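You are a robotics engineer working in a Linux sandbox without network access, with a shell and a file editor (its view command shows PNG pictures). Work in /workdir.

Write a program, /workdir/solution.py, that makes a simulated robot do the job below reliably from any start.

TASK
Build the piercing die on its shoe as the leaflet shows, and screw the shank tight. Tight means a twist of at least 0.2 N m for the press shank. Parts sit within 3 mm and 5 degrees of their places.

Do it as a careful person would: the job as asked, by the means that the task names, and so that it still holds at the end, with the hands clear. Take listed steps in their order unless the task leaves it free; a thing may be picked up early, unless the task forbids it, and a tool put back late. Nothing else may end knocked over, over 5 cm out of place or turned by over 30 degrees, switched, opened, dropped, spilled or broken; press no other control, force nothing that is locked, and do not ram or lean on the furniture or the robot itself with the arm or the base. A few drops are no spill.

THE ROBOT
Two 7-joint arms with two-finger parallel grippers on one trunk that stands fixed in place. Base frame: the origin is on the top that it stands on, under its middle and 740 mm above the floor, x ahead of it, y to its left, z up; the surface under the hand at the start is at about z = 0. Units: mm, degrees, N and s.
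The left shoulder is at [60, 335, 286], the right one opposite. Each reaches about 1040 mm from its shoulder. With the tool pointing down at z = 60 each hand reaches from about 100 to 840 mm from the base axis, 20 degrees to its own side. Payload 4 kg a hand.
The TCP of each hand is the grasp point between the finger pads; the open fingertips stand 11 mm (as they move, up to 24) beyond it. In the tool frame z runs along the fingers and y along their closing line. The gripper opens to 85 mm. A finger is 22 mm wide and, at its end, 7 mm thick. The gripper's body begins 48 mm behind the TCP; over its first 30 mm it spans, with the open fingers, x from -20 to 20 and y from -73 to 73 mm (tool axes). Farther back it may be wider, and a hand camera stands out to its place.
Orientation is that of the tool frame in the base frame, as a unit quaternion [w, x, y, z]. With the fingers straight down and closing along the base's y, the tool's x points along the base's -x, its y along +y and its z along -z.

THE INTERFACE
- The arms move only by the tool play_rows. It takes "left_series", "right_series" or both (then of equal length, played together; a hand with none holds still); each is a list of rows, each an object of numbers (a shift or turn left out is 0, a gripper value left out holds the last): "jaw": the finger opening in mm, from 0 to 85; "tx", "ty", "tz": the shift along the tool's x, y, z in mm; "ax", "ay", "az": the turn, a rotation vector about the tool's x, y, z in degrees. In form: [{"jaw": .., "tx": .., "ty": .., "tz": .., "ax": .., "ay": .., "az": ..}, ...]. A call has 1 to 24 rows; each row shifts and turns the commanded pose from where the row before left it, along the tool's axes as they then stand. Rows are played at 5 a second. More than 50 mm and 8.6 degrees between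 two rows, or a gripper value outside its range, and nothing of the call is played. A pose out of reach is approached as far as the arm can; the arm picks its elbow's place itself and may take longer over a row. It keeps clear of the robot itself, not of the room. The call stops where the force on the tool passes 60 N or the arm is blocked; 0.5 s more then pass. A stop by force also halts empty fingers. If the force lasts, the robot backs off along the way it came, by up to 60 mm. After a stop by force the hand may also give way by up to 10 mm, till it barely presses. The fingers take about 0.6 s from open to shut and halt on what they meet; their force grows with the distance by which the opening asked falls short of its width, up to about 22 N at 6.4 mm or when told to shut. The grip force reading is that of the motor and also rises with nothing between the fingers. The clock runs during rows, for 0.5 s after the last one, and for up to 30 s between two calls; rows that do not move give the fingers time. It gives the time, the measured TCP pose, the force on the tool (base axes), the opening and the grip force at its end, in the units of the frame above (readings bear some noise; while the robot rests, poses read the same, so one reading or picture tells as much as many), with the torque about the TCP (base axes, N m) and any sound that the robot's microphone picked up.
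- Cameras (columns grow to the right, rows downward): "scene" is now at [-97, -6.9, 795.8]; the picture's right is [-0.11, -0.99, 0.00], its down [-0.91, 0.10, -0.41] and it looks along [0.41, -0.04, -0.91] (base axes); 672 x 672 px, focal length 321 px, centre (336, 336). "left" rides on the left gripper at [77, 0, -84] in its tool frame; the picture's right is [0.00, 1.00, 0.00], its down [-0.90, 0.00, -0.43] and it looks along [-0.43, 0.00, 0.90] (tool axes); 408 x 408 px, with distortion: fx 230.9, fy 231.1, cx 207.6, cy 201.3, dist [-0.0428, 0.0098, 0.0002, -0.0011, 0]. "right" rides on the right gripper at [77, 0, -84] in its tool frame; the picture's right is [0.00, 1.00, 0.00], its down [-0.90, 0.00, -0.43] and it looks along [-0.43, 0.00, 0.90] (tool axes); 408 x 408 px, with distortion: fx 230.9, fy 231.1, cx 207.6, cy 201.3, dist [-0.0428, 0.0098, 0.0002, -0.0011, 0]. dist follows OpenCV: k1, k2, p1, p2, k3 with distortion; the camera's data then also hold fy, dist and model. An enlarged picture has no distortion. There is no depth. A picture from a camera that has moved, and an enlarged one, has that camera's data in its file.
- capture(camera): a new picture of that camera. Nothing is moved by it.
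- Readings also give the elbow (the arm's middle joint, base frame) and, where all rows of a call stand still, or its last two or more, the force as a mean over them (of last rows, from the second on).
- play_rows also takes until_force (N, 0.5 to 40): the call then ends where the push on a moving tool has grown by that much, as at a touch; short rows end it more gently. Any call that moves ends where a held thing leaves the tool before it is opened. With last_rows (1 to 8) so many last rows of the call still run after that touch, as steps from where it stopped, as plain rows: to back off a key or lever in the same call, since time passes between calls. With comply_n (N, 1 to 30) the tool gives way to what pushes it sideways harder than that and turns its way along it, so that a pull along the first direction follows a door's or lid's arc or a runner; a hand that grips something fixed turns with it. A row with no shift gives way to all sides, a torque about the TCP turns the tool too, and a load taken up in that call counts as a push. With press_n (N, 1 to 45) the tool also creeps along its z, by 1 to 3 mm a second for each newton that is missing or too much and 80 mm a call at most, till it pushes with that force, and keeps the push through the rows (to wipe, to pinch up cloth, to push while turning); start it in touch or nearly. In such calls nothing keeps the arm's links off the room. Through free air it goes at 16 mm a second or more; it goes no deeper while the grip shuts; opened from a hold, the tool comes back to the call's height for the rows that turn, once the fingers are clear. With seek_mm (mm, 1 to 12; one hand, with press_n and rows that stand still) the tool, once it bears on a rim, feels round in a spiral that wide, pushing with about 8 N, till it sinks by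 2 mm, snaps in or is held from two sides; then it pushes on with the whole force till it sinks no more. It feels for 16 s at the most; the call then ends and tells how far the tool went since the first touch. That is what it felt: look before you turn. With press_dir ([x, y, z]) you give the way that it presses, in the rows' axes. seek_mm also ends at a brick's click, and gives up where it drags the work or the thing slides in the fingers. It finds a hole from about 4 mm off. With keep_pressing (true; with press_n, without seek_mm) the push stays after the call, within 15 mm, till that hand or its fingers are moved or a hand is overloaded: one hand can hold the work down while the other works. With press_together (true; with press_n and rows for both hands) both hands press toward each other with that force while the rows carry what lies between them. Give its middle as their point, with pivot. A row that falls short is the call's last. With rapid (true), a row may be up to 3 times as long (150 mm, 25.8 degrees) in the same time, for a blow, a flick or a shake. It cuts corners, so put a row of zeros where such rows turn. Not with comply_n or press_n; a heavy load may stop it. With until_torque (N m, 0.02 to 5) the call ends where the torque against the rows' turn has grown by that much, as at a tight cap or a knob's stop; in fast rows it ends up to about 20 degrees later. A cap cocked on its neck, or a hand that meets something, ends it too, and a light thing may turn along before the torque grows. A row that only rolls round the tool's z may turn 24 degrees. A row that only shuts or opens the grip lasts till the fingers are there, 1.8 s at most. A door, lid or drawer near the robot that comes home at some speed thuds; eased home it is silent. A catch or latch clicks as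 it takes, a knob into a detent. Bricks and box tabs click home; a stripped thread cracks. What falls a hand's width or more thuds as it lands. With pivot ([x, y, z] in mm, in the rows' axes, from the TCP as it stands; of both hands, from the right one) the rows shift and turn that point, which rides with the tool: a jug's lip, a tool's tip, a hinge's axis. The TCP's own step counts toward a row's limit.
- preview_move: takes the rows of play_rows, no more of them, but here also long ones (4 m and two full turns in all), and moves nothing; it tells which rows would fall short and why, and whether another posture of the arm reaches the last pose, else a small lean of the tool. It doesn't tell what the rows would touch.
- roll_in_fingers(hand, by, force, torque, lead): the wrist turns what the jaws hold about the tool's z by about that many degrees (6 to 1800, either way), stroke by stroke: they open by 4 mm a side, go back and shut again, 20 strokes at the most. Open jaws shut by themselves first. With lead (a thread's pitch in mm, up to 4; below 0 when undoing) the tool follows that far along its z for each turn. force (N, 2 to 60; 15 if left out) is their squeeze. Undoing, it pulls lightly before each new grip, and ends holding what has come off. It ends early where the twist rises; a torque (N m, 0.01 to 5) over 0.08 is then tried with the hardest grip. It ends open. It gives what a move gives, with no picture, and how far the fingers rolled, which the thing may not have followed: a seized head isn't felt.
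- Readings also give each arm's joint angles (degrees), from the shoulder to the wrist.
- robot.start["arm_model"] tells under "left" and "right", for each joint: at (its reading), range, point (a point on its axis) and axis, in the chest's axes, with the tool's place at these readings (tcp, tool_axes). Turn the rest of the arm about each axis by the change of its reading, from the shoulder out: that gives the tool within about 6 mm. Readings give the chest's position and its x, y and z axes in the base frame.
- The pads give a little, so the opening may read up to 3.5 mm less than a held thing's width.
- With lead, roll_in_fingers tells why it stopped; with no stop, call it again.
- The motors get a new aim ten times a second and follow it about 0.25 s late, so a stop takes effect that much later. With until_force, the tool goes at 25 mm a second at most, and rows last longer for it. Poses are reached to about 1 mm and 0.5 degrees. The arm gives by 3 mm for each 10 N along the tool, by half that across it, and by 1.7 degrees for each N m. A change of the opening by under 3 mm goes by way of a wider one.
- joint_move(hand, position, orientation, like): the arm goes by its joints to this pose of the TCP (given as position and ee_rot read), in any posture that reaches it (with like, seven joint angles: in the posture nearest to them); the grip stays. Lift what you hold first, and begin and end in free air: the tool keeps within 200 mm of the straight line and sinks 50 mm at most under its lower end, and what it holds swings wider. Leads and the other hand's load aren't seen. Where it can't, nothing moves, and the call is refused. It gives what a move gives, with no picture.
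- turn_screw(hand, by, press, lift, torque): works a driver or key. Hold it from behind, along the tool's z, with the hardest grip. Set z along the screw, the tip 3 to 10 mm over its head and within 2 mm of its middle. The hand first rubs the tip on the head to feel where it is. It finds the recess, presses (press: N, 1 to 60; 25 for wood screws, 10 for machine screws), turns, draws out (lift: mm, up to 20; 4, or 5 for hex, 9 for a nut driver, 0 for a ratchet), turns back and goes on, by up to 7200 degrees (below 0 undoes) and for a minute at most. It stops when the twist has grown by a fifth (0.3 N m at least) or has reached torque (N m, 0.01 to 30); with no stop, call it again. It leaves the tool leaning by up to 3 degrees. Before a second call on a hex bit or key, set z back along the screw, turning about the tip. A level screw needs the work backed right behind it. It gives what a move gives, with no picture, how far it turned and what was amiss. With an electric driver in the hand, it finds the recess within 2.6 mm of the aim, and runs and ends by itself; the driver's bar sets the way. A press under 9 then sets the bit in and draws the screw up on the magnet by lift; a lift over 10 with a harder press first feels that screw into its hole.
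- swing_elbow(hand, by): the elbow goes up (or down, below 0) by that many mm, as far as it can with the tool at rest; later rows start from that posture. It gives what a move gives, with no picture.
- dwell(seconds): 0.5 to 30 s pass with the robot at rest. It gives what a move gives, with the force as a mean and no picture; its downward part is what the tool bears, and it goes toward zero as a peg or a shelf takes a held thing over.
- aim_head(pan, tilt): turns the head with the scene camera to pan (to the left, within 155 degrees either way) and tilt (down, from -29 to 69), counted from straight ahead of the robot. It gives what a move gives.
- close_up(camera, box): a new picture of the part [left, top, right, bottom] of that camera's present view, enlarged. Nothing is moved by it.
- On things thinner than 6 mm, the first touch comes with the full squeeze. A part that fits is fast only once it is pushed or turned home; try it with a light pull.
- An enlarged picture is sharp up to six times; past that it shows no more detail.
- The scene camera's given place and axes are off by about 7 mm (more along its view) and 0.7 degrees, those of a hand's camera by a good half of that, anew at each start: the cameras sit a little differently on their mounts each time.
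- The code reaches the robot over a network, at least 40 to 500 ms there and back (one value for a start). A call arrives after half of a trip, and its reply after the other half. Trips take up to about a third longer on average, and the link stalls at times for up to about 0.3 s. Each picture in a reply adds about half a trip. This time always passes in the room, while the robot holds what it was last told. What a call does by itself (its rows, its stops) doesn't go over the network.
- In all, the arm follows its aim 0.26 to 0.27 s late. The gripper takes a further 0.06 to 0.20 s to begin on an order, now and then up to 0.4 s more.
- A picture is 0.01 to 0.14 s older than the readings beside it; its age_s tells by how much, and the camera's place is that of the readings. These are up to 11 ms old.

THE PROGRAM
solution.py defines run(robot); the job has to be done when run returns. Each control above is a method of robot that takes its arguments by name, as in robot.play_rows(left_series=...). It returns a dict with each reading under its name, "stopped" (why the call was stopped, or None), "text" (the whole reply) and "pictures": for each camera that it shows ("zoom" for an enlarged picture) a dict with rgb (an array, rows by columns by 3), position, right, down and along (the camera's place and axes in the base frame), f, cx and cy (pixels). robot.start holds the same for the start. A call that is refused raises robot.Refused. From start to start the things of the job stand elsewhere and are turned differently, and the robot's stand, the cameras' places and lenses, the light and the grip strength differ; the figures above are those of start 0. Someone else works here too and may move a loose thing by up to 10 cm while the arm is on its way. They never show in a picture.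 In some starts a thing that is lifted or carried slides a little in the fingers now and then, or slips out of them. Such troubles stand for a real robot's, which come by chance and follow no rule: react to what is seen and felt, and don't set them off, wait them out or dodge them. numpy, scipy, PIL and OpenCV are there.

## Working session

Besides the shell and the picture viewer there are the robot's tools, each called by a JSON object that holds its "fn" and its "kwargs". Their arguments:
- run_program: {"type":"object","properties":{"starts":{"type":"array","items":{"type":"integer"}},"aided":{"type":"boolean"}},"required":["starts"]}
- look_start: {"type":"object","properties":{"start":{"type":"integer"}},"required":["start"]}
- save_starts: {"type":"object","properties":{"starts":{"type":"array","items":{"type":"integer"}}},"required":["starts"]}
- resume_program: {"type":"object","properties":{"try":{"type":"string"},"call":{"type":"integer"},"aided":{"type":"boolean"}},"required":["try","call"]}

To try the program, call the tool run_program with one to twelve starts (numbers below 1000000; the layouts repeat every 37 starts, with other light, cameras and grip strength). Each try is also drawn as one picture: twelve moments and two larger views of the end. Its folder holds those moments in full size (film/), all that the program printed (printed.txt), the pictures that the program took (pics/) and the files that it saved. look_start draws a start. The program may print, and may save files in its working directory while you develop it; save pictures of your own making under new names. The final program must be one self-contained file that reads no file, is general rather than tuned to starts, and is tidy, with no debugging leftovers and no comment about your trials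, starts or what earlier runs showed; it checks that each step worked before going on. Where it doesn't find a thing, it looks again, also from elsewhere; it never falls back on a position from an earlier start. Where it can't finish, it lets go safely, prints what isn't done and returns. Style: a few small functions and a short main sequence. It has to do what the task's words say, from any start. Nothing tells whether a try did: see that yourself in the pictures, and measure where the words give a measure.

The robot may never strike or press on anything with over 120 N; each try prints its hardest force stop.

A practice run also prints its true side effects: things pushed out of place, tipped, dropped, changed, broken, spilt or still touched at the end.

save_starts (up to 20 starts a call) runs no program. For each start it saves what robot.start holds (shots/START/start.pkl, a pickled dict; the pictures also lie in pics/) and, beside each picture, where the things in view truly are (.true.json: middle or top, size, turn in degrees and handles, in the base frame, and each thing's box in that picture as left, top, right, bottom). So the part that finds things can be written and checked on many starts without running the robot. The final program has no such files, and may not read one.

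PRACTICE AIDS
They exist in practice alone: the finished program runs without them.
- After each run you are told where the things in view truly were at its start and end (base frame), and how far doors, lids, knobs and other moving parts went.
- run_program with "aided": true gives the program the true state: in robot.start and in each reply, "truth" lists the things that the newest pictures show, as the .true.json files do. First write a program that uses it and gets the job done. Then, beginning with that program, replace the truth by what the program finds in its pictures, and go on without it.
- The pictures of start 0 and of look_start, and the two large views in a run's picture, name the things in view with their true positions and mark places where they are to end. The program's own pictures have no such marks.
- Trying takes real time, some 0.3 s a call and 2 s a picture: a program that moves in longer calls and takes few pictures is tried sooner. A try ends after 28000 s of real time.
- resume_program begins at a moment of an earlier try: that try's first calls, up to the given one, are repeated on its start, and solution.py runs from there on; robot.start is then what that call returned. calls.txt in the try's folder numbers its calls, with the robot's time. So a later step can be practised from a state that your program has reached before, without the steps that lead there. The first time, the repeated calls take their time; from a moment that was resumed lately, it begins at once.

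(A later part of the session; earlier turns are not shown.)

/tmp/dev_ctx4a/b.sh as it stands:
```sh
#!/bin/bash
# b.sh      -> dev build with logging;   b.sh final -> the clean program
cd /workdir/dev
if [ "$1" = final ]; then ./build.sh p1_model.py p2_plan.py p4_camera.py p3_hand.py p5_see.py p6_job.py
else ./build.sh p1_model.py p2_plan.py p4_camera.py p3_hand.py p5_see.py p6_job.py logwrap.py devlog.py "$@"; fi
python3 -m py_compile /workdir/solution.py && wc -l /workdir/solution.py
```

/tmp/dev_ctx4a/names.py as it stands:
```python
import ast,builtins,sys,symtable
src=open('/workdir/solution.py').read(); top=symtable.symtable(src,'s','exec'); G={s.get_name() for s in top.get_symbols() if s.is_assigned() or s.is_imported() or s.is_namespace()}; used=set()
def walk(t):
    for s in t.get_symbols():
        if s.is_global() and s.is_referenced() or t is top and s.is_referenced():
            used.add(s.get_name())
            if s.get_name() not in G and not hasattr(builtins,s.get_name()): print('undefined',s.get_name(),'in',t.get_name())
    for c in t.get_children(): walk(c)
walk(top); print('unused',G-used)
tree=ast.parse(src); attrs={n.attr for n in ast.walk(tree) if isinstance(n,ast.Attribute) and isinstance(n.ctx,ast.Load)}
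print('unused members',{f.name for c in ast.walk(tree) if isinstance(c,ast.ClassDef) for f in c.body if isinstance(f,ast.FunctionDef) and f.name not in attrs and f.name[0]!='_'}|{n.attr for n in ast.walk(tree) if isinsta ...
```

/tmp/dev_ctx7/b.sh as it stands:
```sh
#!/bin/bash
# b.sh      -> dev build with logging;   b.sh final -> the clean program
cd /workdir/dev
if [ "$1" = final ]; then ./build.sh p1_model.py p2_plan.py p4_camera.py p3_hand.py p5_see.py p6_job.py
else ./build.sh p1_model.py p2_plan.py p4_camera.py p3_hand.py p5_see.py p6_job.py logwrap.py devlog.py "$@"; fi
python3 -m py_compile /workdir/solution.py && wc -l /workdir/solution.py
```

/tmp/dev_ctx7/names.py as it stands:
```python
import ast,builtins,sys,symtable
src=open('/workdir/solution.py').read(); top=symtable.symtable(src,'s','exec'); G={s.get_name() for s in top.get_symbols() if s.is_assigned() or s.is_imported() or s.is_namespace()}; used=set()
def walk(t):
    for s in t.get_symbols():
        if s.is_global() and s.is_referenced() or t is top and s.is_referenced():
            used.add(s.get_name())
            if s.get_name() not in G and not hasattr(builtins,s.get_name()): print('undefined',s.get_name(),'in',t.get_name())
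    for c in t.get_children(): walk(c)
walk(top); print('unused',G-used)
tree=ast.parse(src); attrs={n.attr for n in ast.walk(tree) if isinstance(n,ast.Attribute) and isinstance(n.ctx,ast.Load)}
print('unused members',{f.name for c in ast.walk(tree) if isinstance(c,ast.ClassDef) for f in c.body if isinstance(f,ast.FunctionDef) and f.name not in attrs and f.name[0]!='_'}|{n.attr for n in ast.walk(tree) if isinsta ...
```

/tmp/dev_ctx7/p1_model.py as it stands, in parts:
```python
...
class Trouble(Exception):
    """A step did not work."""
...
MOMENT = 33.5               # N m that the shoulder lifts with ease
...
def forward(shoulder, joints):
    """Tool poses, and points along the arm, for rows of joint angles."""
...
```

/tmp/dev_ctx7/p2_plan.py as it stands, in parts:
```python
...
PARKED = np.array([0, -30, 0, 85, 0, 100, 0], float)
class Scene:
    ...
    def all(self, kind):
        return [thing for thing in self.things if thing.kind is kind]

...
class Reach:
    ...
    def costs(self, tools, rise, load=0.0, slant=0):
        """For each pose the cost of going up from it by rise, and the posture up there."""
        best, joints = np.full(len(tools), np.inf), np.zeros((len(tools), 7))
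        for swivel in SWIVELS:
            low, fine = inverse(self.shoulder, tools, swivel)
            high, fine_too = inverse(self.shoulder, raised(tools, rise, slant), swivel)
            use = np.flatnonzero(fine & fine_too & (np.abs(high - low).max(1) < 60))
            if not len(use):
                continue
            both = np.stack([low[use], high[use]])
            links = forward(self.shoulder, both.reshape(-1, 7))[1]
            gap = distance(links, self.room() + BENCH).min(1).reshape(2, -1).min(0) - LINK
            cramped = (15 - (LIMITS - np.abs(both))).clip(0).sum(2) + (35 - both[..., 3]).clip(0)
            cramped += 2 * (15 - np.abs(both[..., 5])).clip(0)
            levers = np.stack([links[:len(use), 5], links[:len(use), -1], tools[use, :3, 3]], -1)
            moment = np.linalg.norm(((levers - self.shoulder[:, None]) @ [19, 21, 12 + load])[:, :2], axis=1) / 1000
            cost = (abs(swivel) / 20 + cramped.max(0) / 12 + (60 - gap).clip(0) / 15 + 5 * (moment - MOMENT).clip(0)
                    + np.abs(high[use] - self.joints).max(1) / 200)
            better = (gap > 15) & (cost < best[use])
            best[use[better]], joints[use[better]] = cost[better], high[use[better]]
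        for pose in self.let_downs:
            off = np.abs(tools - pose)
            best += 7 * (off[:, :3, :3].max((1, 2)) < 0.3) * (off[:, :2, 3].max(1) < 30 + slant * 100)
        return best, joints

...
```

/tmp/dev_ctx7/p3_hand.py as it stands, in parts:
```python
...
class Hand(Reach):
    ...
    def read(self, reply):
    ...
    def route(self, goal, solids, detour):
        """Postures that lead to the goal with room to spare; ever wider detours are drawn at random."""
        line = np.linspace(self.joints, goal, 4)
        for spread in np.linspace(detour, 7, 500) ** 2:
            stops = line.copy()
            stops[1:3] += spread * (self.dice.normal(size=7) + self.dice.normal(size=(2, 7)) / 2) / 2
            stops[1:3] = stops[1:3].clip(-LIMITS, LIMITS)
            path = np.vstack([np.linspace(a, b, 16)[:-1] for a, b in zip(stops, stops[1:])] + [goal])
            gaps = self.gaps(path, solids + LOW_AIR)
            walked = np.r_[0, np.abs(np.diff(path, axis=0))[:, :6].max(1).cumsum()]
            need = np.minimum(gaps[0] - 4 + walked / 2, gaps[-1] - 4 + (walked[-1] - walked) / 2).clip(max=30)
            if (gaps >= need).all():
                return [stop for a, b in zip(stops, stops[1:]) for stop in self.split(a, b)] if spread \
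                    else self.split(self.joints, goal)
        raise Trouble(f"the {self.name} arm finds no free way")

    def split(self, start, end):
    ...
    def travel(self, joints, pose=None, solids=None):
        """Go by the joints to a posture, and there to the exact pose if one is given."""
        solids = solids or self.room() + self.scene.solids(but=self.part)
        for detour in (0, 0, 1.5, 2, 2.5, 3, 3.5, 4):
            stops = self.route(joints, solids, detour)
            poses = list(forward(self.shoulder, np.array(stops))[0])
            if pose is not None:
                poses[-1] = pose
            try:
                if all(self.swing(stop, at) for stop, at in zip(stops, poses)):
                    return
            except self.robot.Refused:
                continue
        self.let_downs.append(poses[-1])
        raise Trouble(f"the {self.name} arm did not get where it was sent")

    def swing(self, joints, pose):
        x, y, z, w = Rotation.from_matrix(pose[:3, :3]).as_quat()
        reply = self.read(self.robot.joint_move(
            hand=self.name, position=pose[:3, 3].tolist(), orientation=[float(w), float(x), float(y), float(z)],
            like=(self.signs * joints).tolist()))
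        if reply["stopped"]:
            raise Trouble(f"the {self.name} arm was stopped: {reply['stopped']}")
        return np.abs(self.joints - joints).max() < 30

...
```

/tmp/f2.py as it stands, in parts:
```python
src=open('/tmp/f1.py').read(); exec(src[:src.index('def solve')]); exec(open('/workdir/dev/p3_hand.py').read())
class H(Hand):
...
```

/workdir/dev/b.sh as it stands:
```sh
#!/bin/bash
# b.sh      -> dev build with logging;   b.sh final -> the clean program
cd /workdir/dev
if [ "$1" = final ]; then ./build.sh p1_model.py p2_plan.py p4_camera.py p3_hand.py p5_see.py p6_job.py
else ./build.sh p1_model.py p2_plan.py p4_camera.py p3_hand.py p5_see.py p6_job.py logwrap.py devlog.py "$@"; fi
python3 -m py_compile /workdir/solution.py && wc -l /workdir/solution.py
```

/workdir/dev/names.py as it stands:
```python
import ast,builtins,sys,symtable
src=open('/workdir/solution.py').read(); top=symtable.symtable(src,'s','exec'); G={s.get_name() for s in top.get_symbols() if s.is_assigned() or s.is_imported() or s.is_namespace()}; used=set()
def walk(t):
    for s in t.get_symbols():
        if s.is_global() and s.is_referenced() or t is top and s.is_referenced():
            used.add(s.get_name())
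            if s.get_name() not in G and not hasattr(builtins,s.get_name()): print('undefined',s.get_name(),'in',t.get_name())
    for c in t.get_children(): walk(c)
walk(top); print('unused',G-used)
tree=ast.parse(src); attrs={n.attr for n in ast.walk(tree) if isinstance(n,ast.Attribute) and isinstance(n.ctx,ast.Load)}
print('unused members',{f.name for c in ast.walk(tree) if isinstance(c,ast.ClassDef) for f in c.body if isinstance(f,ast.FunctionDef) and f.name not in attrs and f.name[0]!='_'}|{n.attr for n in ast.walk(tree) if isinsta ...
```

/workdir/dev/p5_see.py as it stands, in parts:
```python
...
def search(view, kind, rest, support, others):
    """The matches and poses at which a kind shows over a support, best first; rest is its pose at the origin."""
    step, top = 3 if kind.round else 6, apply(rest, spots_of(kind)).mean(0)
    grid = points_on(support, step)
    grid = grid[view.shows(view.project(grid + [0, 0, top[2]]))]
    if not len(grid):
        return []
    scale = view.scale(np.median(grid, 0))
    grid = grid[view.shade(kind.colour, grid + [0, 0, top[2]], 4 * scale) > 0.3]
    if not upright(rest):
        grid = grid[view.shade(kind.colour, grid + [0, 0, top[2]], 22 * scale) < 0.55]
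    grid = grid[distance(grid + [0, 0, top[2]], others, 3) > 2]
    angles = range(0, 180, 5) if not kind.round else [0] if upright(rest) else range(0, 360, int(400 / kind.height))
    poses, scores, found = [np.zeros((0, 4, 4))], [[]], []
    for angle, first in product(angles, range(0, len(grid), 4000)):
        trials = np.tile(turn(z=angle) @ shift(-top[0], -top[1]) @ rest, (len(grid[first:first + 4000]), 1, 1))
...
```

```bash
cd /workdir; export OMP_NUM_THREADS=1; python3 - <<'E'
p='dev/p3_hand.py'; s=open(p).read()
s=s.replace('''        """Postures that lead to the goal with room to spare; ever wider detours are drawn at random."""
        line = np.linspace(self.joints, goal, 4)
        for spread in np.linspace(detour, 7, 500) ** 2:
            stops = line.copy()
''','''        """Postures that lead to the goal with room to spare, if there are any. Ever wider detours
        are drawn at random, on which the arm turns ever more folded."""
        line = np.linspace(self.joints, goal, 4)
        folded = np.array([[end[0], *PARKED[1:6], end[6]] for end in line[::3]])
        for spread in np.linspace(detour, 7, 500) ** 2:
            stops = line.copy()
            stops[1:3] += (folded - line[1:3]) * np.clip(self.dice.uniform(-0.3, 1) * spread / 20, 0, 1)
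''')
s=s.replace('''        raise Trouble(f"the {self.name} arm finds no free way")
''','''        return []
''')
old=s[s.index("        for detour in (0, 0, 1.5"):s.index("    def swing(")]
new='''        pose = forward(self.shoulder, joints[None])[0][0] if pose is None else pose
        for detour in (0, 0, 1.5, 2, 2.5, 3, 3.5, 4):
            stops = self.route(joints, solids, detour)
            if not stops:
                break
            poses = [*forward(self.shoulder, np.array(stops))[0][:-1], pose]
            with suppress(self.robot.Refused):
                if all(self.swing(stop, at) for stop, at in zip(stops, poses)):
                    return
        self.let_downs.append(pose)
        raise Trouble(f"the {self.name} arm finds no free way")

'''
s=s.replace(old,new)
open(p,'w').write(s)
p='dev/p2_plan.py'; s=open(p).read()
s=s.replace('''            cost = (abs(swivel) / 20 + cramped.max(0) / 12 + (60 - gap).clip(0) / 15 + 5 * (moment - MOMENT).clip(0)
                    + np.abs(high[use] - self.joints).max(1) / 200)
''','''            behind_trunk = (links[:len(use), -1, :2] * [1, self.side] < 0).all(1)
            cost = (abs(swivel) / 20 + cramped.max(0) / 12 + (60 - gap).clip(0) / 15 + 5 * (moment - MOMENT).clip(0)
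                    + 12 * behind_trunk + np.abs(high[use] - self.joints).max(1) / 200)
''')
open(p,'w').write(s)
E
time python3 /tmp/f2.py all 1 4 12 20 21 23 | cut -c1-260; time python3 /tmp/f2.py near 5 24 | cut -c1-260
```

```text
1 8s [('stripper bridge', ['l c9 l-0', 'slow place 2s'])]
4 11s [('top plate', ['l c18 l50'])]
12 36s [('die block', ['l c8 l35 DRAG', 'l c5 l20']), ('punch plate', ['r c2 l-0', 'slow pick 2s'])]
20 8s []
21 9s []
23 14s [('die button', ['l c6 l-20 STAGE', 'l c3 l-0'])]
13 top plate (0, 0) [147.  63.] -24 gap 43 ['r c4 l-0'] 1s
16 stripper bridge (0, 0) [  40. -107.] -16 gap 24 ['l c7 l-10'] 1s
5 round punch (60, 335) [ 67. 412.] 61 gap 23 ['l c19 l50'] 2s
8 top plate (0, 0) [ 43. 116.] -3 gap 43 ['r c8 l20'] 2s
16 die spring (0, 0) [ 44. -81.] 128 gap 33 ['l c9 l-10'] 2s
14 press shank (0, 0) [ 47. -93.] -110 gap 44 ['l c4 l-20', 'slow pick 2s'] 3s
2 punch plate (60, 335) [ 60. 453.] 24 gap 33 ['l c13 l-40', 'slow place 3s'] 4s
14 press shank (60, 335) [133. 289.] 78 gap 26 ['r c11 l40'] 1s
7 die spring (60, 335) [156. 332.] -58 gap 37 ['r c15 l50'] 4s
19 round punch (60, -335) [ -28. -329.] 1 gap 35 ['r c17 l50'] 2s
9 die block (0, 0) [106.  50.] 89 gap 34 ['r c10 l-10'] 2s
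8 punch plate (60, 335) [ 52. 164.] -54 gap 42 ['r c6 l10', 'slow place 3s'] 3s
18 round punch (0, 0) [80. 30.] -17 gap 32 ['l c13 l-10s'] 2s
11 round punch (60, 335) [ 89. 242.] 54 gap 44 ['r c9 l-20'] 1s
11 press shank (60, 335) [133. 278.] -106 gap 33 ['r c9 l40'] 1s
8 die block (60, 335) [142. 241.] -12 gap 24 ['r c16 l30'] 4s
16 die block (60, -335) [ 174. -383.] 101 gap 34 ['r c13 l-40'] 2s
4 die block (60, -335) [ 156. -244.] -121 gap 30 ['l c6 l-20', 'slow pick 3s'] 4s
9 die button (60, -335) [  35. -431.] 65 gap 43 ['r c11 l-40 STAGE', 'r c3 l-0'] 4s
11 press shank (0, 0) [ 81. -36.] -4 gap 29 ['l c10 l-10s', 'slow pick 2s'] 4s
11 press shank (60, -335) [  -6. -287.] -25 gap 21 ['r c15 l-40 BEHIND', 'slow place 4s'] 7s
17 stripper bridge (0, 0) [  50. -124.] -33 gap 33 ['l c6 l-10', 'slow pick 3s'] 3s
4 press shank (60, -335) [  82. -241.] -84 gap 36 ['l c6 l-20', 'slow pick 3s'] 3s
19 top plate (60, -335) [ 104. -168.] -81 gap 29 ['l c5 l-0'] 1s
real	1m27.909s
user	1m22.897s
sys	0m0.351s

real	1m2.674s
user	0m58.616s
sys	0m0.225s
```

```bash
cd /workdir; export OMP_NUM_THREADS=1; dev/b.sh final; python3 dev/names.py; dev/b.sh && python3 dev/mock.py 12 200
```

```text
1527 /workdir/solution.py
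unused {'run'}
unused members set()
1626 /workdir/solution.py
Stopped: the die block could not be seated. Not done: die block, die button, die button, stripper bridge, guide pillar, guide pillar, die spring, die spring, punch plate, round punch, round punch, top plate, press shank, tightening the shank
ck, die button, die button, stripper bridge, guide pillar, guide pillar, die spring, die spring, punch plate, round punch, round punch, top plate, press shank, tightening the shank call 234 clock 199
```

{"fn": "run_program", "kwargs": {"starts": [58,76,81,88,92,96], "aided": true}}

```text
start 58: the program ran to its end; ended at 777 s after 456 calls; force stops 0; side effects: none; picture: runs/026_start58/film.png
truly, at the start (base frame, mm): guide pillar middle [207.0, 108.0, 74.0], turned -42.0 degrees; die button middle [113.0, -108.0, 8.0], turned -76.0 degrees; die spring middle [252.0, -308.0, 25.0], turned -36.0 degrees; round punch middle [479.0, -116.0, 29.0], turned -131.0 degrees; guide pillar middle [241.0, 78.0, 74.0], turned -42.0 degrees; die button middle [266.0, -201.0, 8.0], turned -99.0 degrees; die spring middle [423.0, -33.0, 25.0], turned 147.0 degrees; round punch middle [334.0, 136.0, 29.0], turned 1.0 degrees; die block middle [-13.0, -131.0, 8.0], turned -162.0 degrees; stripper bridge middle [145.0, 215.0, 7.0], turned -80.0 degrees; punch plate middle [319.0, -418.0, 8.0], turned 26.0 degrees; top plate middle [598.0, -455.0, 8.0], turned -45.0 degrees; press shank middle [590.0, -334.0, 34.0], turned 58.0 degrees; leaflet middle [575.0, 24.0, 133.0], turned -45.0 degrees; pillar holder middle [252.0, 68.0, 17.0], turned -42.0 degrees; shank holder middle [654.0, -265.0, 17.0], turned -45.0 degrees
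truly, at the end (base frame, mm): guide pillar middle [465.0, -196.0, 66.0], turned -146.0 degrees; round punch middle [396.0, -127.0, 78.0], turned -124.0 degrees; guide pillar middle [355.0, -86.0, 66.0], turned -56.0 degrees; die button middle [396.0, -127.0, 33.0], turned -6.0 degrees; die spring middle [355.0, -85.0, 55.0], turned 158.0 degrees; round punch middle [425.0, -155.0, 78.0], turned -10.0 degrees; die block middle [410.0, -141.0, 33.0], turned 135.0 degrees; stripper bridge middle [410.0, -141.0, 48.0], turned -45.0 degrees; punch plate middle [410.0, -141.0, 88.0], turned 136.0 degrees; top plate middle [410.0, -141.0, 104.0], turned -44.0 degrees; press shank middle [410.0, -141.0, 120.0], turned 91.0 degrees; leaflet middle [575.0, 24.0, 133.0], turned -45.0 degrees; pillar holder middle [252.0, 68.0, 17.0], turned -42.0 degrees; shank holder middle [654.0, -265.0, 17.0], turned -45.0 degrees
The die is built and its shank is tight.

start 76: the program ran to its end; ended at 760 s after 483 calls; force stops 0; side effects: none; picture: runs/026_start76/film.png
truly, at the start (base frame, mm): guide pillar middle [481.0, 406.0, 74.0], turned -100.0 degrees; die button middle [310.0, -106.0, 8.0], turned 67.0 degrees; die spring middle [459.0, -98.0, 25.0], turned -12.0 degrees; round punch middle [240.0, 127.0, 29.0], turned 65.0 degrees; guide pillar middle [473.0, 361.0, 74.0], turned -100.0 degrees; die button middle [187.0, 287.0, 8.0], turned -147.0 degrees; die spring middle [220.0, -79.0, 25.0], turned -84.0 degrees; round punch middle [226.0, 324.0, 29.0], turned 163.0 degrees; die block middle [288.0, 219.0, 8.0], turned -39.0 degrees; stripper bridge middle [243.0, 1.0, 7.0], turned 13.0 degrees; punch plate middle [217.0, -340.0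, 8.0], turned -119.0 degrees; top plate middle [345.0, -300.0, 8.0], turned 92.0 degrees; press shank middle [452.0, 29.0, 34.0], turned -108.0 degrees; pillar holder middle [470.0, 346.0, 17.0], turned -100.0 degrees; leaflet middle [610.0, 22.0, 133.0], turned -88.0 degrees; shank holder middle [475.0, -250.0, 17.0], turned -90.0 degrees
truly, at the end (base frame, mm): guide pillar middle [390.0, -68.0, 66.0], turned -175.0 degrees; die spring middle [390.0, 88.0, 55.0], turned 35.0 degrees; guide pillar middle [390.0, 88.0, 66.0], turned -175.0 degrees; die spring middle [389.0, -68.0, 55.0], turned -61.0 degrees; die block middle [390.0, 10.0, 33.0], turned -90.0 degrees; stripper bridge middle [390.0, 10.0, 48.0], turned 90.0 degrees; punch plate middle [390.0, 10.0, 88.0], turned -90.0 degrees; top plate middle [390.0, 10.0, 104.0], turned 90.0 degrees; press shank middle [390.0, 10.0, 120.0], turned -106.0 degrees; leaflet middle [610.0, 22.0, 133.0], turned -88.0 degrees; shank holder middle [475.0, -250.0, 17.0], turned -90.0 degrees; pillar holder middle [470.0, 346.0, 17.0], turned -100.0 degrees
The die is built and its shank is tight.

start 81: the program ran to its end; ended at 1036 s after 536 calls; force stops 0; side effects: none; picture: runs/026_start81/film.png
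truly, at the start (base frame, mm): guide pillar middle [196.0, 121.0, 74.0], turned 4.0 degrees; die button middle [615.0, -24.0, 8.0], turned 100.0 degrees; die spring middle [528.0, -58.0, 25.0], turned -110.0 degrees; round punch middle [374.0, 165.0, 29.0], turned 59.0 degrees; guide pillar middle [241.0, 124.0, 74.0], turned 4.0 degrees; die button middle [306.0, -108.0, 8.0], turned -9.0 degrees; die spring middle [674.0, 181.0, 25.0], turned 176.0 degrees; round punch middle [354.0, -73.0, 29.0], turned 77.0 degrees; die block middle [246.0, 331.0, 8.0], turned 31.0 degrees; stripper bridge middle [186.0, -19.0, 7.0], turned -83.0 degrees; punch plate middle [845.0, -128.0, 8.0], turned 35.0 degrees; top plate middle [986.0, 112.0, 8.0], turned -85.0 degrees; press shank middle [769.0, 48.0, 34.0], turned 171.0 degrees; leaflet middle [590.0, 324.0, 133.0], turned 0.0 degrees; pillar holder middle [255.0, 125.0, 17.0], turned 4.0 degrees
truly, at the end (base frame, mm): guide pillar middle [512.0, 90.0, 66.0], turned 4.0 degrees; die button middle [610.0, 90.0, 33.0], turned 109.0 degrees; die spring middle [511.0, 90.0, 55.0], turned -105.0 degrees; round punch middle [610.0, 90.0, 78.0], turned 66.0 degrees; guide pillar middle [668.0, 90.0, 66.0], turned 109.0 degrees; die spring middle [668.0, 90.0, 55.0], turned 155.0 degrees; die block middle [590.0, 90.0, 33.0], turned 0.0 degrees; stripper bridge middle [590.0, 90.0, 48.0], turned 0.0 degrees; punch plate middle [590.0, 90.0, 88.0], turned 0.0 degrees; top plate middle [590.0, 90.0, 104.0], turned 180.0 degrees; press shank middle [590.0, 90.0, 120.0], turned -170.0 degrees; leaflet middle [590.0, 324.0, 133.0], turned 0.0 degrees; shank holder middle [850.0, 175.0, 17.0], turned 0.0 degrees; pillar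 holder middle [255.0, 125.0, 17.0], turned 4.0 degrees
The die is built and its shank is tight.

start 88: the program ran to its end; ended at 1016 s after 538 calls; force stops 0; side effects: none; picture: runs/026_start88/film.png
truly, at the start (base frame, mm): guide pillar middle [207.0, 111.0, 74.0], turned -20.0 degrees; die button middle [658.0, 1.0, 8.0], turned 52.0 degrees; die spring middle [771.0, 4.0, 25.0], turned 174.0 degrees; round punch middle [509.0, -53.0, 29.0], turned 62.0 degrees; guide pillar middle [249.0, 95.0, 74.0], turned -20.0 degrees; die button middle [821.0, -13.0, 8.0], turned 54.0 degrees; die spring middle [642.0, 189.0, 25.0], turned -122.0 degrees; round punch middle [460.0, -58.0, 29.0], turned 23.0 degrees; die block middle [561.0, -171.0, 8.0], turned 35.0 degrees; stripper bridge middle [345.0, -64.0, 7.0], turned -151.0 degrees; punch plate middle [859.0, -172.0, 8.0], turned -59.0 degrees; top plate middle [972.0, 146.0, 8.0], turned -108.0 degrees; press shank middle [755.0, 172.0, 34.0], turned -17.0 degrees; leaflet middle [590.0, 323.0, 133.0], turned 0.0 degrees; pillar holder middle [263.0, 90.0, 17.0], turned -20.0 degrees
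truly, at the end (base frame, mm): guide pillar middle [512.0, 90.0, 66.0], turned -19.0 degrees; die spring middle [513.0, 90.0, 55.0], turned 129.0 degrees; round punch middle [610.0, 90.0, 78.0], turned 96.0 degrees; guide pillar middle [668.0, 90.0, 66.0], turned 120.0 degrees; die spring middle [669.0, 90.0, 55.0], turned -120.0 degrees; round punch middle [570.0, 90.0, 78.0], turned -11.0 degrees; die block middle [590.0, 90.0, 33.0], turned 0.0 degrees; stripper bridge middle [590.0, 90.0, 48.0], turned 180.0 degrees; punch plate middle [590.0, 90.0, 88.0], turned 0.0 degrees; top plate middle [590.0, 90.0, 104.0], turned -180.0 degrees; press shank middle [590.0, 90.0, 120.0], turned -74.0 degrees; leaflet middle [590.0, 323.0, 133.0], turned 0.0 degrees; shank holder middle [850.0, 175.0, 17.0], turned 0.0 degrees; pillar holder middle [263.0, 90.0, 17.0], turned -20.0 degrees
The die is built and its shank is tight.

start 92: the program ran to its end; ended at 969 s after 569 calls; force stops 0; side effects: none; picture: runs/026_start92/film.png
truly, at the start (base frame, mm): guide pillar middle [287.0, 315.0, 74.0], turned -83.0 degrees; die button middle [99.0, -192.0, 8.0], turned 59.0 degrees; die spring middle [313.0, -215.0, 25.0], turned 139.0 degrees; round punch middle [401.0, 71.0, 29.0], turned -91.0 degrees; guide pillar middle [293.0, 270.0, 74.0], turned -83.0 degrees; die button middle [204.0, 336.0, 8.0], turned 65.0 degrees; die spring middle [190.0, 96.0, 25.0], turned -157.0 degrees; round punch middle [432.0, 108.0, 29.0], turned 169.0 degrees; die block middle [530.0, 359.0, 8.0], turned -75.0 degrees; stripper bridge middle [335.0, 464.0, 7.0], turned 1.0 degrees; punch plate middle [225.0, -283.0, 8.0], turned -97.0 degrees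; top plate middle [439.0, -370.0, 8.0], turned -155.0 degrees; press shank middle [392.0, -203.0, 34.0], turned 8.0 degrees; leaflet middle [572.0, 34.0, 133.0], turned -88.0 degrees; shank holder middle [425.0, -250.0, 17.0], turned -90.0 degrees; pillar holder middle [294.0, 255.0, 17.0], turned -83.0 degrees
truly, at the end (base frame, mm): guide pillar middle [340.0, -68.0, 66.0], turned -82.0 degrees; die spring middle [340.0, -69.0, 55.0], turned 135.0 degrees; guide pillar middle [340.0, 88.0, 66.0], turned -101.0 degrees; die spring middle [341.0, 88.0, 55.0], turned -137.0 degrees; round punch middle [340.0, -10.0, 78.0], turned 146.0 degrees; die block middle [340.0, 10.0, 33.0], turned -90.0 degrees; stripper bridge middle [340.0, 10.0, 48.0], turned -90.0 degrees; punch plate middle [340.0, 10.0, 88.0], turned -90.0 degrees; top plate middle [340.0, 10.0, 104.0], turned -90.0 degrees; press shank middle [340.0, 10.0, 120.0], turned 57.0 degrees; leaflet middle [572.0, 34.0, 133.0], turned -88.0 degrees; pillar holder middle [294.0, 255.0, 17.0], turned -83.0 degrees; shank holder middle [425.0, -250.0, 17.0], turned -90.0 degrees
The die is built and its shank is tight.

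start 96: the program ran to its end; ended at 1052 s after 491 calls; force stops 0; side effects: none; picture: runs/026_start96/film.png
truly, at the start (base frame, mm): guide pillar middle [217.0, 35.0, 74.0], turned 10.0 degrees; die button middle [641.0, 183.0, 8.0], turned -104.0 degrees; die spring middle [518.0, -64.0, 25.0], turned -46.0 degrees; round punch middle [218.0, 171.0, 29.0], turned 60.0 degrees; guide pillar middle [262.0, 44.0, 74.0], turned 10.0 degrees; die button middle [439.0, 42.0, 8.0], turned -160.0 degrees; die spring middle [703.0, -53.0, 25.0], turned 153.0 degrees; round punch middle [463.0, -11.0, 29.0], turned -8.0 degrees; die block middle [576.0, -186.0, 8.0], turned -138.0 degrees; stripper bridge middle [431.0, -92.0, 7.0], turned -5.0 degrees; punch plate middle [944.0, 29.0, 8.0], turned -38.0 degrees; top plate middle [786.0, -42.0, 8.0], turned 77.0 degrees; press shank middle [675.0, 29.0, 34.0], turned 125.0 degrees; pillar holder middle [276.0, 46.0, 17.0], turned 10.0 degrees; leaflet middle [568.0, 321.0, 133.0], turned 2.0 degrees
truly, at the end (base frame, mm): guide pillar middle [512.0, 90.0, 66.0], turned 27.0 degrees; die button middle [610.0, 90.0, 33.0], turned -15.0 degrees; die spring middle [511.0, 90.0, 55.0], turned -29.0 degrees; round punch middle [570.0, 89.0, 78.0], turned 146.0 degrees; guide pillar middle [668.0, 90.0, 66.0], turned -4.0 degrees; die button middle [569.0, 90.0, 33.0], turned -76.0 degrees; die spring middle [668.0, 90.0, 55.0], turned 149.0 degrees; round punch middle [610.0, 90.0, 78.0], turned -11.0 degrees; die block middle [590.0, 90.0, 33.0], turned 180.0 degrees; stripper bridge middle [590.0, 90.0, 48.0], turned 0.0 degrees; punch plate middle [590.0, 90.0, 88.0], turned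 0.0 degrees; top plate middle [590.0, 90.0, 104.0], turned 0.0 degrees; press shank middle [590.0, 90.0, 120.0], turned 127.0 degrees; leaflet middle [568.0, 321.0, 133.0], turned 2.0 degrees; shank holder middle [850.0, 175.0, 17.0], turned 0.0 degrees; pillar holder middle [276.0, 46.0, 17.0], turned 10.0 degrees
The die is built and its shank is tight.
```

```bash
cd /workdir; grep -v "locate\|held" /tmp/mock/out.txt | cut -c1-120 | head -8; for s in 58 76 81 88 92 96; do echo == $s; grep -v "^plan\|^ready\|^FIND die block\|locate\|is built\|roll_in" runs/026_start$s/out.txt | cut -c1-150 | head -24; done
```

```text
ready shoe [510. -90.] yaw 180.0 [0. 0. 0. 0. 0. 0.] [0. 0. 0. 0. 0. 0.] [0. 0. 0. 0. 0. 0.] clock 58
FIND die block call 44
  found; lacks ['pillar holder'] call 52 clock 63
plan die block l c8 [861.  75.  45.] lean 35 DRAG [-130.   75.] call 58
   stop 62 play_rows touch
   dragged err [-123.1   80.7    0. ] yaw -42 -58.0
plan die block l c5 [756. 129.  26.] lean 20  call 71
>> Trying again: the jaws missed the die block. call 78 clock 92
== 58
  found; lacks [] call 55 clock 88.0
   GONE die button [ 112.8 -107.7    0. ] err [-0.2  0.3  0. ] call 60
   NEW die button [ 101.5 -109.7   10. ] lying 3 err [-3.5 -1.3  2. ] 0 call 60
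   OFF die button [  91.3 -106.6   10. ] [-13.7   1.2   2. ] call 94
   GONE die button [  91.3 -106.6   10. ] err [-13.7   1.2   2. ] call 125
   NEW die button [ 112.9 -108.2    0. ] up err [-0.1 -0.2  0. ] 0 call 125
>> Trying again: the die button is not where it was. call 125 clock 204.1
   seated m 0.69 err [ 1.6 -0.2  1. ] 0 call 444
== 76
  found; lacks [] call 53 clock 81.1
   seated m 0.82 err [-1.3 -0.  -0.5] 0 call 381
   seated m 0.73 err [-1.3  1.  -0.5] 0 call 413
== 81
  found; lacks [] call 54 clock 91.6
   dragged err [  0.9 -12.7  -0. ] yaw -1 -7.0
   seated m 0.85 err [-1.2 -0.9  0. ] 0 call 275
   dragged err [ 3.5 -4.1  0. ] yaw 75 -99.0
   dragged err [-0.8 -7.9  0. ] yaw 52 -122.0
   stop 449 play_rows stopped in row 6 (right hand): the held thing left the tool; the commanded pose is now the measured one
   SOUND 449 play_rows heard: thud
>> Trying again: the top plate slipped out of the fingers. call 450 clock 737.0 [836.0, -100.0, 8.0, 0]
FIND top plate call 450
   NEW top plate [ 836.1 -101.4    0. ] up err [ 0.1 -1.4  0. ] 0 call 459
  found; lacks [] call 459 clock 744.0
   pushed press shank 0.1
== 88
  found; lacks [] call 54 clock 85.0
   dragged err [ 6.  21.5  0. ] yaw 153 -48.0
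   GONE punch plate [ 738.  -140.5    0. ] err [ 8.  21.5  0. ] call 339
   NEW punch plate [ 730.4 -161.8    0. ] up err [0.4 0.2 0. ] 0 call 339
>> Trying again: the punch plate is not where it was. call 339 clock 499.9
   held m 0.81 moved [ 0.3  0.  -5. ] tilt 0.4 err [0.1 0.3 0.1] 1 call 359
   dragged err [-0.5 -1.   0. ] yaw 65 -111.0
   dragged err [  8.7 -16.1   0. ] yaw 47 -119.0
   GONE top plate [799.7 -76.1   0. ] err [  9.7 -15.1   0. ] call 464
   NEW top plate [789.7 -60.5   0. ] up err [-0.3  0.5  0. ] 0 call 464
>> Trying again: the top plate is not where it was. call 464 clock 745.5
== 92
  found; lacks [] call 53 clock 93.8
>> Trying again: the die block is not where it was. call 61 clock 124.3
   NEW die block [506.5 440.2   0. ] up err [0.5 1.2 0. ] 0 call 70
  found; lacks [] call 70 clock 132.3
   held m 0.6 moved [-0.2 -0.  -4.3] tilt 0.2 err [ 0.1 -1.1 -0.7] 0 call 239
   held m 0.34 moved [ 0.  -0.3  0.1] tilt 0.0 err [-1.7  0.5 -0.8] 0 call 267
   stop 353 play_rows stopped in row 6 (left hand): the held thing left the tool; the commanded pose is now the measured one
   SOUND 353 play_rows heard: thud
>> Trying again: the punch plate slipped out of the fingers. call 354 clock 514.9 [225.0, -283.0, 8.0, 0]
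FIND punch plate call 354
   NEW punch plate [ 225.4 -283.9   -0. ] up err [ 0.4 -0.9 -0. ] 0 call 363
  found; lacks [] call 363 clock 520.5
   held m 0.56 moved [-0.  -0.1 -7.7] tilt 0.0 err [-0.2 -0.4 -0.5] 1 call 411
   seated m 0.85 err [-0.5 -1.8 -0.5] 0 call 450
   stop 467 play_rows stopped in row 6 (right hand): the held thing left the tool; the commanded pose is now the measured one
>> Trying again: the top plate slipped out of the fingers. call 468 clock 667.2 [440.0, -373.0, 8.0, 0]
FIND top plate call 468
   NEW top plate [ 440.3 -373.6    0. ] up err [ 0.3 -0.6  0. ] 0 call 476
  found; lacks [] call 476 clock 670.6
   stop 492 play_rows stopped in row 6 (right hand): the held thing left the tool; the commanded pose is now the measured one
>> Trying again: the top plate slipped out of the fingers. call 493 clock 697.0 [441.0, -372.0, 8.0, 0]
FIND top plate call 493
   NEW top plate [ 442.1 -372.3    0. ] up err [ 1.1 -0.3  0. ] 0 call 501
  found; lacks [] call 501 clock 700.4
== 96
  found; lacks [] call 54 clock 108.5
   seated m 0.92 err [ 1.1 -1.3  0. ] 0 call 285
   stop 309 play_rows stopped in row 6 (left hand): the arm was blocked; the commanded pose is now the measured one
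>> Trying again: the left hand was held up on its way. call 309 clock 568.5
   stop 310 play_rows stopped in row 3 (left hand): the arm was blocked; the commanded pose is now the measured one
   held m 0.5 moved [-0.   0.1  1. ] tilt 1.0 err [ 0.3 -0.3 -1.2] 7 call 315
   pushed press shank -0.9
   seated m 0.49 err [ 0.1 -0.4  1. ] 0 call 474
   pushed press shank 0.4
```

```bash
cd /workdir; export OMP_NUM_THREADS=1; dev/b.sh final; python3 dev/names.py; awk 'length>120' solution.py | wc -l; grep -n "truth\|open(\|pickle" solution.py; md5sum solution.py; cp solution.py /tmp/final_a.py
```

```text
1527 /workdir/solution.py
unused {'run'}
unused members set()
0
e25407b9d8958df0109de36f5e71e454  solution.py
```

{"fn": "run_program", "kwargs": {"starts": [26,27,28,29,30,31]}}

```text
start 26: the program ran to its end; ended at 1004 s after 524 calls; force stops 0; side effects: none; picture: runs/027_start26/film.png
truly, at the start (base frame, mm): guide pillar middle [333.0, 380.0, 74.0], turned -83.0 degrees; die button middle [163.0, -91.0, 8.0], turned 175.0 degrees; die spring middle [146.0, 99.0, 25.0], turned 35.0 degrees; round punch middle [259.0, 321.0, 29.0], turned 65.0 degrees; guide pillar middle [338.0, 335.0, 74.0], turned -83.0 degrees; die button middle [381.0, 66.0, 8.0], turned 111.0 degrees; die spring middle [130.0, 14.0, 25.0], turned -160.0 degrees; round punch middle [213.0, 506.0, 29.0], turned -169.0 degrees; die block middle [-40.0, 225.0, 8.0], turned -21.0 degrees; stripper bridge middle [477.0, 377.0, 7.0], turned 48.0 degrees; punch plate middle [32.0, -155.0, 8.0], turned -20.0 degrees; top plate middle [258.0, -255.0, 8.0], turned -113.0 degrees; press shank middle [453.0, -283.0, 34.0], turned -98.0 degrees; leaflet middle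 [524.0, 60.0, 133.0], turned -90.0 degrees; shank holder middle [375.0, -200.0, 17.0], turned -90.0 degrees; pillar holder middle [340.0, 320.0, 17.0], turned -83.0 degrees
truly, at the end (base frame, mm): guide pillar middle [290.0, -18.0, 66.0], turned -98.0 degrees; guide pillar middle [290.0, 138.0, 66.0], turned -158.0 degrees; round punch middle [290.0, 40.0, 78.0], turned -168.0 degrees; die block middle [290.0, 60.0, 33.0], turned 90.0 degrees; stripper bridge middle [290.0, 60.0, 48.0], turned -90.0 degrees; punch plate middle [290.0, 60.0, 88.0], turned 90.0 degrees; top plate middle [290.0, 60.0, 104.0], turned 90.0 degrees; press shank middle [290.0, 60.0, 120.0], turned -4.0 degrees; leaflet middle [524.0, 60.0, 133.0], turned -90.0 degrees; pillar holder middle [340.0, 320.0, 17.0], turned -83.0 degrees; shank holder middle [375.0, -200.0, 17.0], turned -90.0 degrees
Trying again: the stripper bridge is not where it was.
The die is built and its shank is tight.

start 27: the program ran to its end; ended at 796 s after 475 calls; force stops 0; side effects: none; picture: runs/027_start27/film.png
truly, at the start (base frame, mm): guide pillar middle [266.0, 218.0, 74.0], turned -61.0 degrees; die button middle [372.0, 10.0, 8.0], turned 53.0 degrees; die spring middle [284.0, -355.0, 25.0], turned -88.0 degrees; round punch middle [112.0, -75.0, 29.0], turned 112.0 degrees; guide pillar middle [288.0, 179.0, 74.0], turned -61.0 degrees; die button middle [38.0, 171.0, 8.0], turned -67.0 degrees; die spring middle [371.0, -297.0, 25.0], turned -50.0 degrees; round punch middle [428.0, 187.0, 29.0], turned 15.0 degrees; die block middle [145.0, 178.0, 8.0], turned -95.0 degrees; stripper bridge middle [173.0, -156.0, 7.0], turned 79.0 degrees; punch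 plate middle [88.0, -498.0, 8.0], turned -17.0 degrees; top plate middle [384.0, -547.0, 8.0], turned -8.0 degrees; press shank middle [176.0, -278.0, 34.0], turned 148.0 degrees; leaflet middle [514.0, -95.0, 133.0], turned -91.0 degrees; shank holder middle [375.0, -400.0, 17.0], turned -90.0 degrees; pillar holder middle [295.0, 165.0, 17.0], turned -61.0 degrees
truly, at the end (base frame, mm): guide pillar middle [290.0, -218.0, 66.0], turned 44.0 degrees; die button middle [290.0, -120.0, 33.0], turned 71.0 degrees; die spring middle [290.0, -218.0, 55.0], turned -59.0 degrees; guide pillar middle [290.0, -62.0, 66.0], turned -105.0 degrees; die spring middle [291.0, -61.0, 55.0], turned -50.0 degrees; round punch middle [290.0, -160.0, 78.0], turned 9.0 degrees; die block middle [290.0, -140.0, 33.0], turned -90.0 degrees; stripper bridge middle [290.0, -140.0, 48.0], turned 90.0 degrees; punch plate middle [290.0, -140.0, 88.0], turned 90.0 degrees; top plate middle [290.0, -140.0, 104.0], turned 90.0 degrees; press shank middle [290.0, -140.0, 120.0], turned 151.0 degrees; leaflet middle [514.0, -95.0, 133.0], turned -91.0 degrees; shank holder middle [375.0, -400.0, 17.0], turned -90.0 degrees; pillar holder middle [295.0, 165.0, 17.0], turned -61.0 degrees
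The die is built and its shank is tight.

start 28: the program ran to its end; ended at 1112 s after 528 calls; force stops 0; side effects: none; picture: runs/027_start28/film.png
truly, at the start (base frame, mm): guide pillar middle [561.0, 236.0, 74.0], turned -119.0 degrees; die button middle [346.0, 177.0, 8.0], turned 152.0 degrees; die spring middle [-6.0, 153.0, 25.0], turned -59.0 degrees; round punch middle [416.0, 20.0, 29.0], turned -54.0 degrees; guide pillar middle [540.0, 196.0, 74.0], turned -119.0 degrees; die button middle [184.0, -132.0, 8.0], turned -68.0 degrees; die spring middle [135.0, -102.0, 25.0], turned -178.0 degrees; round punch middle [425.0, 268.0, 29.0], turned 141.0 degrees; die block middle [281.0, 388.0, 8.0], turned 80.0 degrees; stripper bridge middle [133.0, 70.0, 7.0], turned 57.0 degrees; punch plate middle [-97.0, -71.0, 8.0], turned 117.0 degrees; top plate middle [17.0, -211.0, 8.0], turned -123.0 degrees; press shank middle [207.0, -360.0, 34.0], turned -128.0 degrees; leaflet middle [432.0, -161.0, 133.0], turned -134.0 degrees; pillar holder middle [532.0, 183.0, 17.0], turned -119.0 degrees; shank holder middle [159.0, -230.0, 17.0], turned -135.0 degrees
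truly, at the end (base frame, mm): guide pillar middle [228.0, -41.0, 66.0], turned -134.0 degrees; die button middle [297.0, 28.0, 33.0], turned -179.0 degrees; die spring middle [227.0, -41.0, 55.0], turned -30.0 degrees; round punch middle [298.0, 28.0, 78.0], turned -72.0 degrees; guide pillar middle [338.0, 69.0, 66.0], turned -134.0 degrees; round punch middle [269.0, 0.0, 78.0], turned 55.0 degrees; die block middle [283.0, 14.0, 33.0], turned 45.0 degrees; stripper bridge middle [283.0, 14.0, 48.0], turned 45.0 degrees; punch plate middle [283.0, 14.0, 88.0], turned -135.0 degrees; top plate middle [283.0, 14.0, 104.0], turned -135.0 degrees; press shank middle [283.0, 14.0, 120.0], turned -155.0 degrees; leaflet middle [435.0, -160.0, 133.0], turned -134.0 degrees; shank holder middle [159.0, -230.0, 17.0], turned -135.0 degrees; pillar holder middle [532.0, 183.0, 17.0], turned -119.0 degrees
The die is built and its shank is tight.

start 29: the program ran to its end; ended at 841 s after 485 calls; force stops 0; side effects: none; picture: runs/027_start29/film.png
truly, at the start (base frame, mm): guide pillar middle [212.0, 139.0, 74.0], turned 3.0 degrees; die button middle [455.0, 4.0, 8.0], turned 107.0 degrees; die spring middle [652.0, -5.0, 25.0], turned 158.0 degrees; round punch middle [301.0, 5.0, 29.0], turned -166.0 degrees; guide pillar middle [257.0, 142.0, 74.0], turned 3.0 degrees; die button middle [547.0, 192.0, 8.0], turned -69.0 degrees; die spring middle [962.0, 38.0, 25.0], turned -46.0 degrees; round punch middle [295.0, 368.0, 29.0], turned 58.0 degrees; die block middle [532.0, -108.0, 8.0], turned 176.0 degrees; stripper bridge middle [406.0, -164.0, 7.0], turned 61.0 degrees; punch plate middle [770.0, -162.0, 8.0], turned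 14.0 degrees; top plate middle [958.0, 212.0, 8.0], turned -102.0 degrees; press shank middle [679.0, 182.0, 34.0], turned -117.0 degrees; leaflet middle [590.0, 323.0, 133.0], turned 0.0 degrees; pillar holder middle [272.0, 142.0, 17.0], turned 3.0 degrees
truly, at the end (base frame, mm): guide pillar middle [512.0, 90.0, 66.0], turned 3.0 degrees; die button middle [569.0, 90.0, 33.0], turned 75.0 degrees; die spring middle [668.0, 89.0, 55.0], turned 162.0 degrees; round punch middle [267.0, 76.0, 7.0], turned -118.0 degrees; guide pillar middle [668.0, 90.0, 66.0], turned 3.0 degrees; die button middle [610.0, 90.0, 33.0], turned -111.0 degrees; die spring middle [513.0, 90.0, 55.0], turned -4.0 degrees; round punch middle [610.0, 90.0, 78.0], turned -10.0 degrees; die block middle [590.0, 90.0, 33.0], turned -180.0 degrees; stripper bridge middle [590.0, 90.0, 48.0], turned 0.0 degrees; punch plate middle [590.0, 89.0, 88.0], turned 0.0 degrees; top plate middle [958.0, 212.0, 8.0], turned -102.0 degrees; press shank middle [679.0, 182.0, 34.0], turned -117.0 degrees
Trying again: the round punch slipped out of the fingers.
Trying again: no hand can get at the round punch.
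Trying again: no hand can get at the round punch.
Trying again: no hand can get at the round punch.
Trying again: no hand can get at the round punch.
Trying again: no hand can get at the round punch.
Trying again: no hand can get at the round punch.
Trying again: no hand can get at the round punch.
Trying again: no hand can get at the round punch.
Trying again: no hand can get at the round punch.
Trying again: no hand can get at the round punch.
Trying again: no hand can get at the round punch.
Trying again: no hand can get at the round punch.
Trying again: no hand can get at the round punch.
Trying again: no hand can get at the round punch.
Stopped: the round punch could not be seated. Not done: round punch, top plate, press shank, tightening the shank

start 30: the program ran to its end; ended at 812 s after 471 calls; force stops 0; side effects: none; picture: runs/027_start30/film.png
truly, at the start (base frame, mm): guide pillar middle [359.0, 376.0, 74.0], turned -81.0 degrees; die button middle [103.0, 60.0, 8.0], turned -43.0 degrees; die spring middle [208.0, -9.0, 25.0], turned 90.0 degrees; round punch middle [440.0, 79.0, 29.0], turned -79.0 degrees; guide pillar middle [366.0, 331.0, 74.0], turned -81.0 degrees; die button middle [397.0, 194.0, 8.0], turned 177.0 degrees; die spring middle [371.0, -112.0, 25.0], turned -56.0 degrees; round punch middle [150.0, 172.0, 29.0], turned 75.0 degrees; die block middle [240.0, 220.0, 8.0], turned 10.0 degrees; stripper bridge middle [179.0, 346.0, 7.0], turned -179.0 degrees; punch plate middle [138.0, -195.0, 8.0], turned 147.0 degrees; top plate middle [286.0, -234.0, 8.0], turned -95.0 degrees; press shank middle [389.0, -259.0, 34.0], turned -135.0 degrees; leaflet middle [569.0, 19.0, 133.0], turned -90.0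 degrees; shank holder middle [425.0, -200.0, 17.0], turned -90.0 degrees; pillar holder middle [368.0, 316.0, 17.0], turned -81.0 degrees
truly, at the end (base frame, mm): guide pillar middle [340.0, -18.0, 66.0], turned -156.0 degrees; die spring middle [340.0, 139.0, 55.0], turned 137.0 degrees; round punch middle [340.0, 80.0, 78.0], turned -80.0 degrees; guide pillar middle [340.0, 138.0, 66.0], turned -141.0 degrees; die button middle [340.0, 81.0, 33.0], turned 175.0 degrees; die spring middle [340.0, -19.0, 55.0], turned -47.0 degrees; die block middle [340.0, 60.0, 33.0], turned -90.0 degrees; stripper bridge middle [340.0, 60.0, 48.0], turned 90.0 degrees; punch plate middle [340.0, 60.0, 88.0], turned -90.0 degrees; top plate middle [340.0, 60.0, 104.0], turned -90.0 degrees; press shank middle [340.0, 60.0, 120.0], turned -100.0 degrees; leaflet middle [569.0, 19.0, 133.0], turned -90.0 degrees; pillar holder middle [368.0, 316.0, 17.0], turned -81.0 degrees; shank holder middle [425.0, -200.0, 17.0], turned -90.0 degrees
Trying again: the die block is not where it was.
Trying again: the die block is not where it was.
The die is built and its shank is tight.

start 31: the program ran to its end; ended at 837 s after 448 calls; force stops 0; side effects: none; picture: runs/027_start31/film.png
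truly, at the start (base frame, mm): guide pillar middle [368.0, 287.0, 74.0], turned -90.0 degrees; die button middle [98.0, -67.0, 8.0], turned 21.0 degrees; die spring middle [354.0, -250.0, 25.0], turned 72.0 degrees; round punch middle [134.0, 275.0, 29.0], turned 178.0 degrees; guide pillar middle [368.0, 242.0, 74.0], turned -90.0 degrees; die button middle [382.0, -14.0, 8.0], turned 116.0 degrees; die spring middle [145.0, -107.0, 25.0], turned -171.0 degrees; round punch middle [170.0, 265.0, 29.0], turned 8.0 degrees; die block middle [158.0, 126.0, 8.0], turned -100.0 degrees; stripper bridge middle [273.0, 137.0, 7.0], turned -64.0 degrees; punch plate middle [220.0, -316.0, 8.0], turned 112.0 degrees; top plate middle [192.0, -526.0, 8.0], turned -173.0 degrees; press shank middle [440.0, -403.0, 34.0], turned 47.0 degrees; leaflet middle [524.0, -90.0, 133.0], turned -90.0 degrees; pillar holder middle [368.0, 227.0, 17.0], turned -90.0 degrees; shank holder middle [375.0, -350.0, 17.0], turned -90.0 degrees
truly, at the end (base frame, mm): guide pillar middle [290.0, -168.0, 66.0], turned -135.0 degrees; die spring middle [290.0, -167.0, 55.0], turned 52.0 degrees; guide pillar middle [290.0, -12.0, 66.0], turned -90.0 degrees; die button middle [290.0, -70.0, 33.0], turned -165.0 degrees; die block middle [290.0, -90.0, 33.0], turned -90.0 degrees; stripper bridge middle [290.0, -90.0, 48.0], turned -90.0 degrees; punch plate middle [290.0, -90.0, 88.0], turned 90.0 degrees; top plate middle [290.0, -90.0, 104.0], turned -90.0 degrees; press shank middle [290.0, -90.0, 120.0], turned 140.0 degrees; leaflet middle [524.0, -90.0, 133.0], turned -90.0 degrees; shank holder middle [375.0, -350.0, 17.0], turned -90.0 degrees; pillar holder middle [368.0,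 227.0, 17.0], turned -90.0 degrees
The die is built and its shank is tight.
```

```bash
cd /workdir; ls runs/027_start29 runs/027_start29/film; ls runs/027_start29/pics | tail -130 | tr '\n' ' ' | cut -c1-900; sed -n 355,400p runs/027_start29/calls.txt | cut -c1-120
```

```text
runs/027_start29:
calls.txt
film
film.png
pics
printed.txt
solution.py

runs/027_start29/film:
00_0s.png
01_53s.png
02_96s.png
03_160s.png
04_222s.png
05_308s.png
06_380s.png
07_516s.png
08_645s.png
09_736s.png
10_797s.png
11_841s.png
460_zoom.json 460_zoom.png 461_zoom.json 461_zoom.png 462_scene.json 462_scene.png 463_zoom.json 463_zoom.png 464_zoom.json 464_zoom.png 465_zoom.json 465_zoom.png 466_zoom.json 466_zoom.png 467_zoom.json 467_zoom.png 468_zoom.json 468_zoom.png 469_scene.json 469_scene.png 470_zoom.json 470_zoom.png 471_zoom.json 471_zoom.png 472_zoom.json 472_zoom.png 473_zoom.json 473_zoom.png 474_zoom.json 474_zoom.png 475_zoom.json 475_zoom.png 476_scene.json 476_scene.png 477_zoom.json 477_zoom.png 478_zoom.json 478_zoom.png 479_zoom.json 479_zoom.png 480_zoom.json 480_zoom.png 481_zoom.json 481_zoom.png 482_zoom.json 482_zoom.png 483_scene.json 483_scene.png 484_zoom.json 484_zoom.png 485_zoom.json 485_zoom.png 486_zoom.json 486_zoom.png 487_zoom.json 487_zoom.png 488_zoom.json 488_zoom.png 489_zoom.json 489_zoom.png 490_scene.json 490_scene.png 491_zoom.json 491_zoom.png 492_zoom.json 492_zoom.png
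355 515.4 s joint_move
356 515.6 s close_up
357 516.0 s close_up
358 520.5 s joint_move
359 522.7 s joint_move
360 524.9 s joint_move
361 526.0 s play_rows
362 528.4 s joint_move
363 530.4 s joint_move
364 532.0 s joint_move
365 532.2 s close_up
366 532.7 s close_up
367 534.4 s play_rows
368 535.7 s play_rows
369 535.8 s close_up
370 537.2 s play_rows
371 538.7 s play_rows
372 539.6 s play_rows
373 540.5 s play_rows
374 541.5 s play_rows
375 541.6 s close_up
376 543.2 s play_rows
377 544.7 s play_rows
378 546.6 s play_rows
379 546.8 s close_up
380 550.5 s joint_move
381 552.6 s joint_move
382 554.7 s joint_move
383 555.8 s play_rows
384 556.0 s close_up
385 557.3 s play_rows
386 558.2 s play_rows
387 559.2 s play_rows
388 560.1 s play_rows
389 562.8 s play_rows
390 563.9 s play_rows
391 565.2 s play_rows
392 565.4 s close_up
393 575.1 s joint_move
394 578.6 s joint_move
395 578.8 s capture
396 579.1 s close_up
397 579.4 s close_up
398 579.7 s close_up
399 580.0 s close_up
400 580.2 s close_up
```

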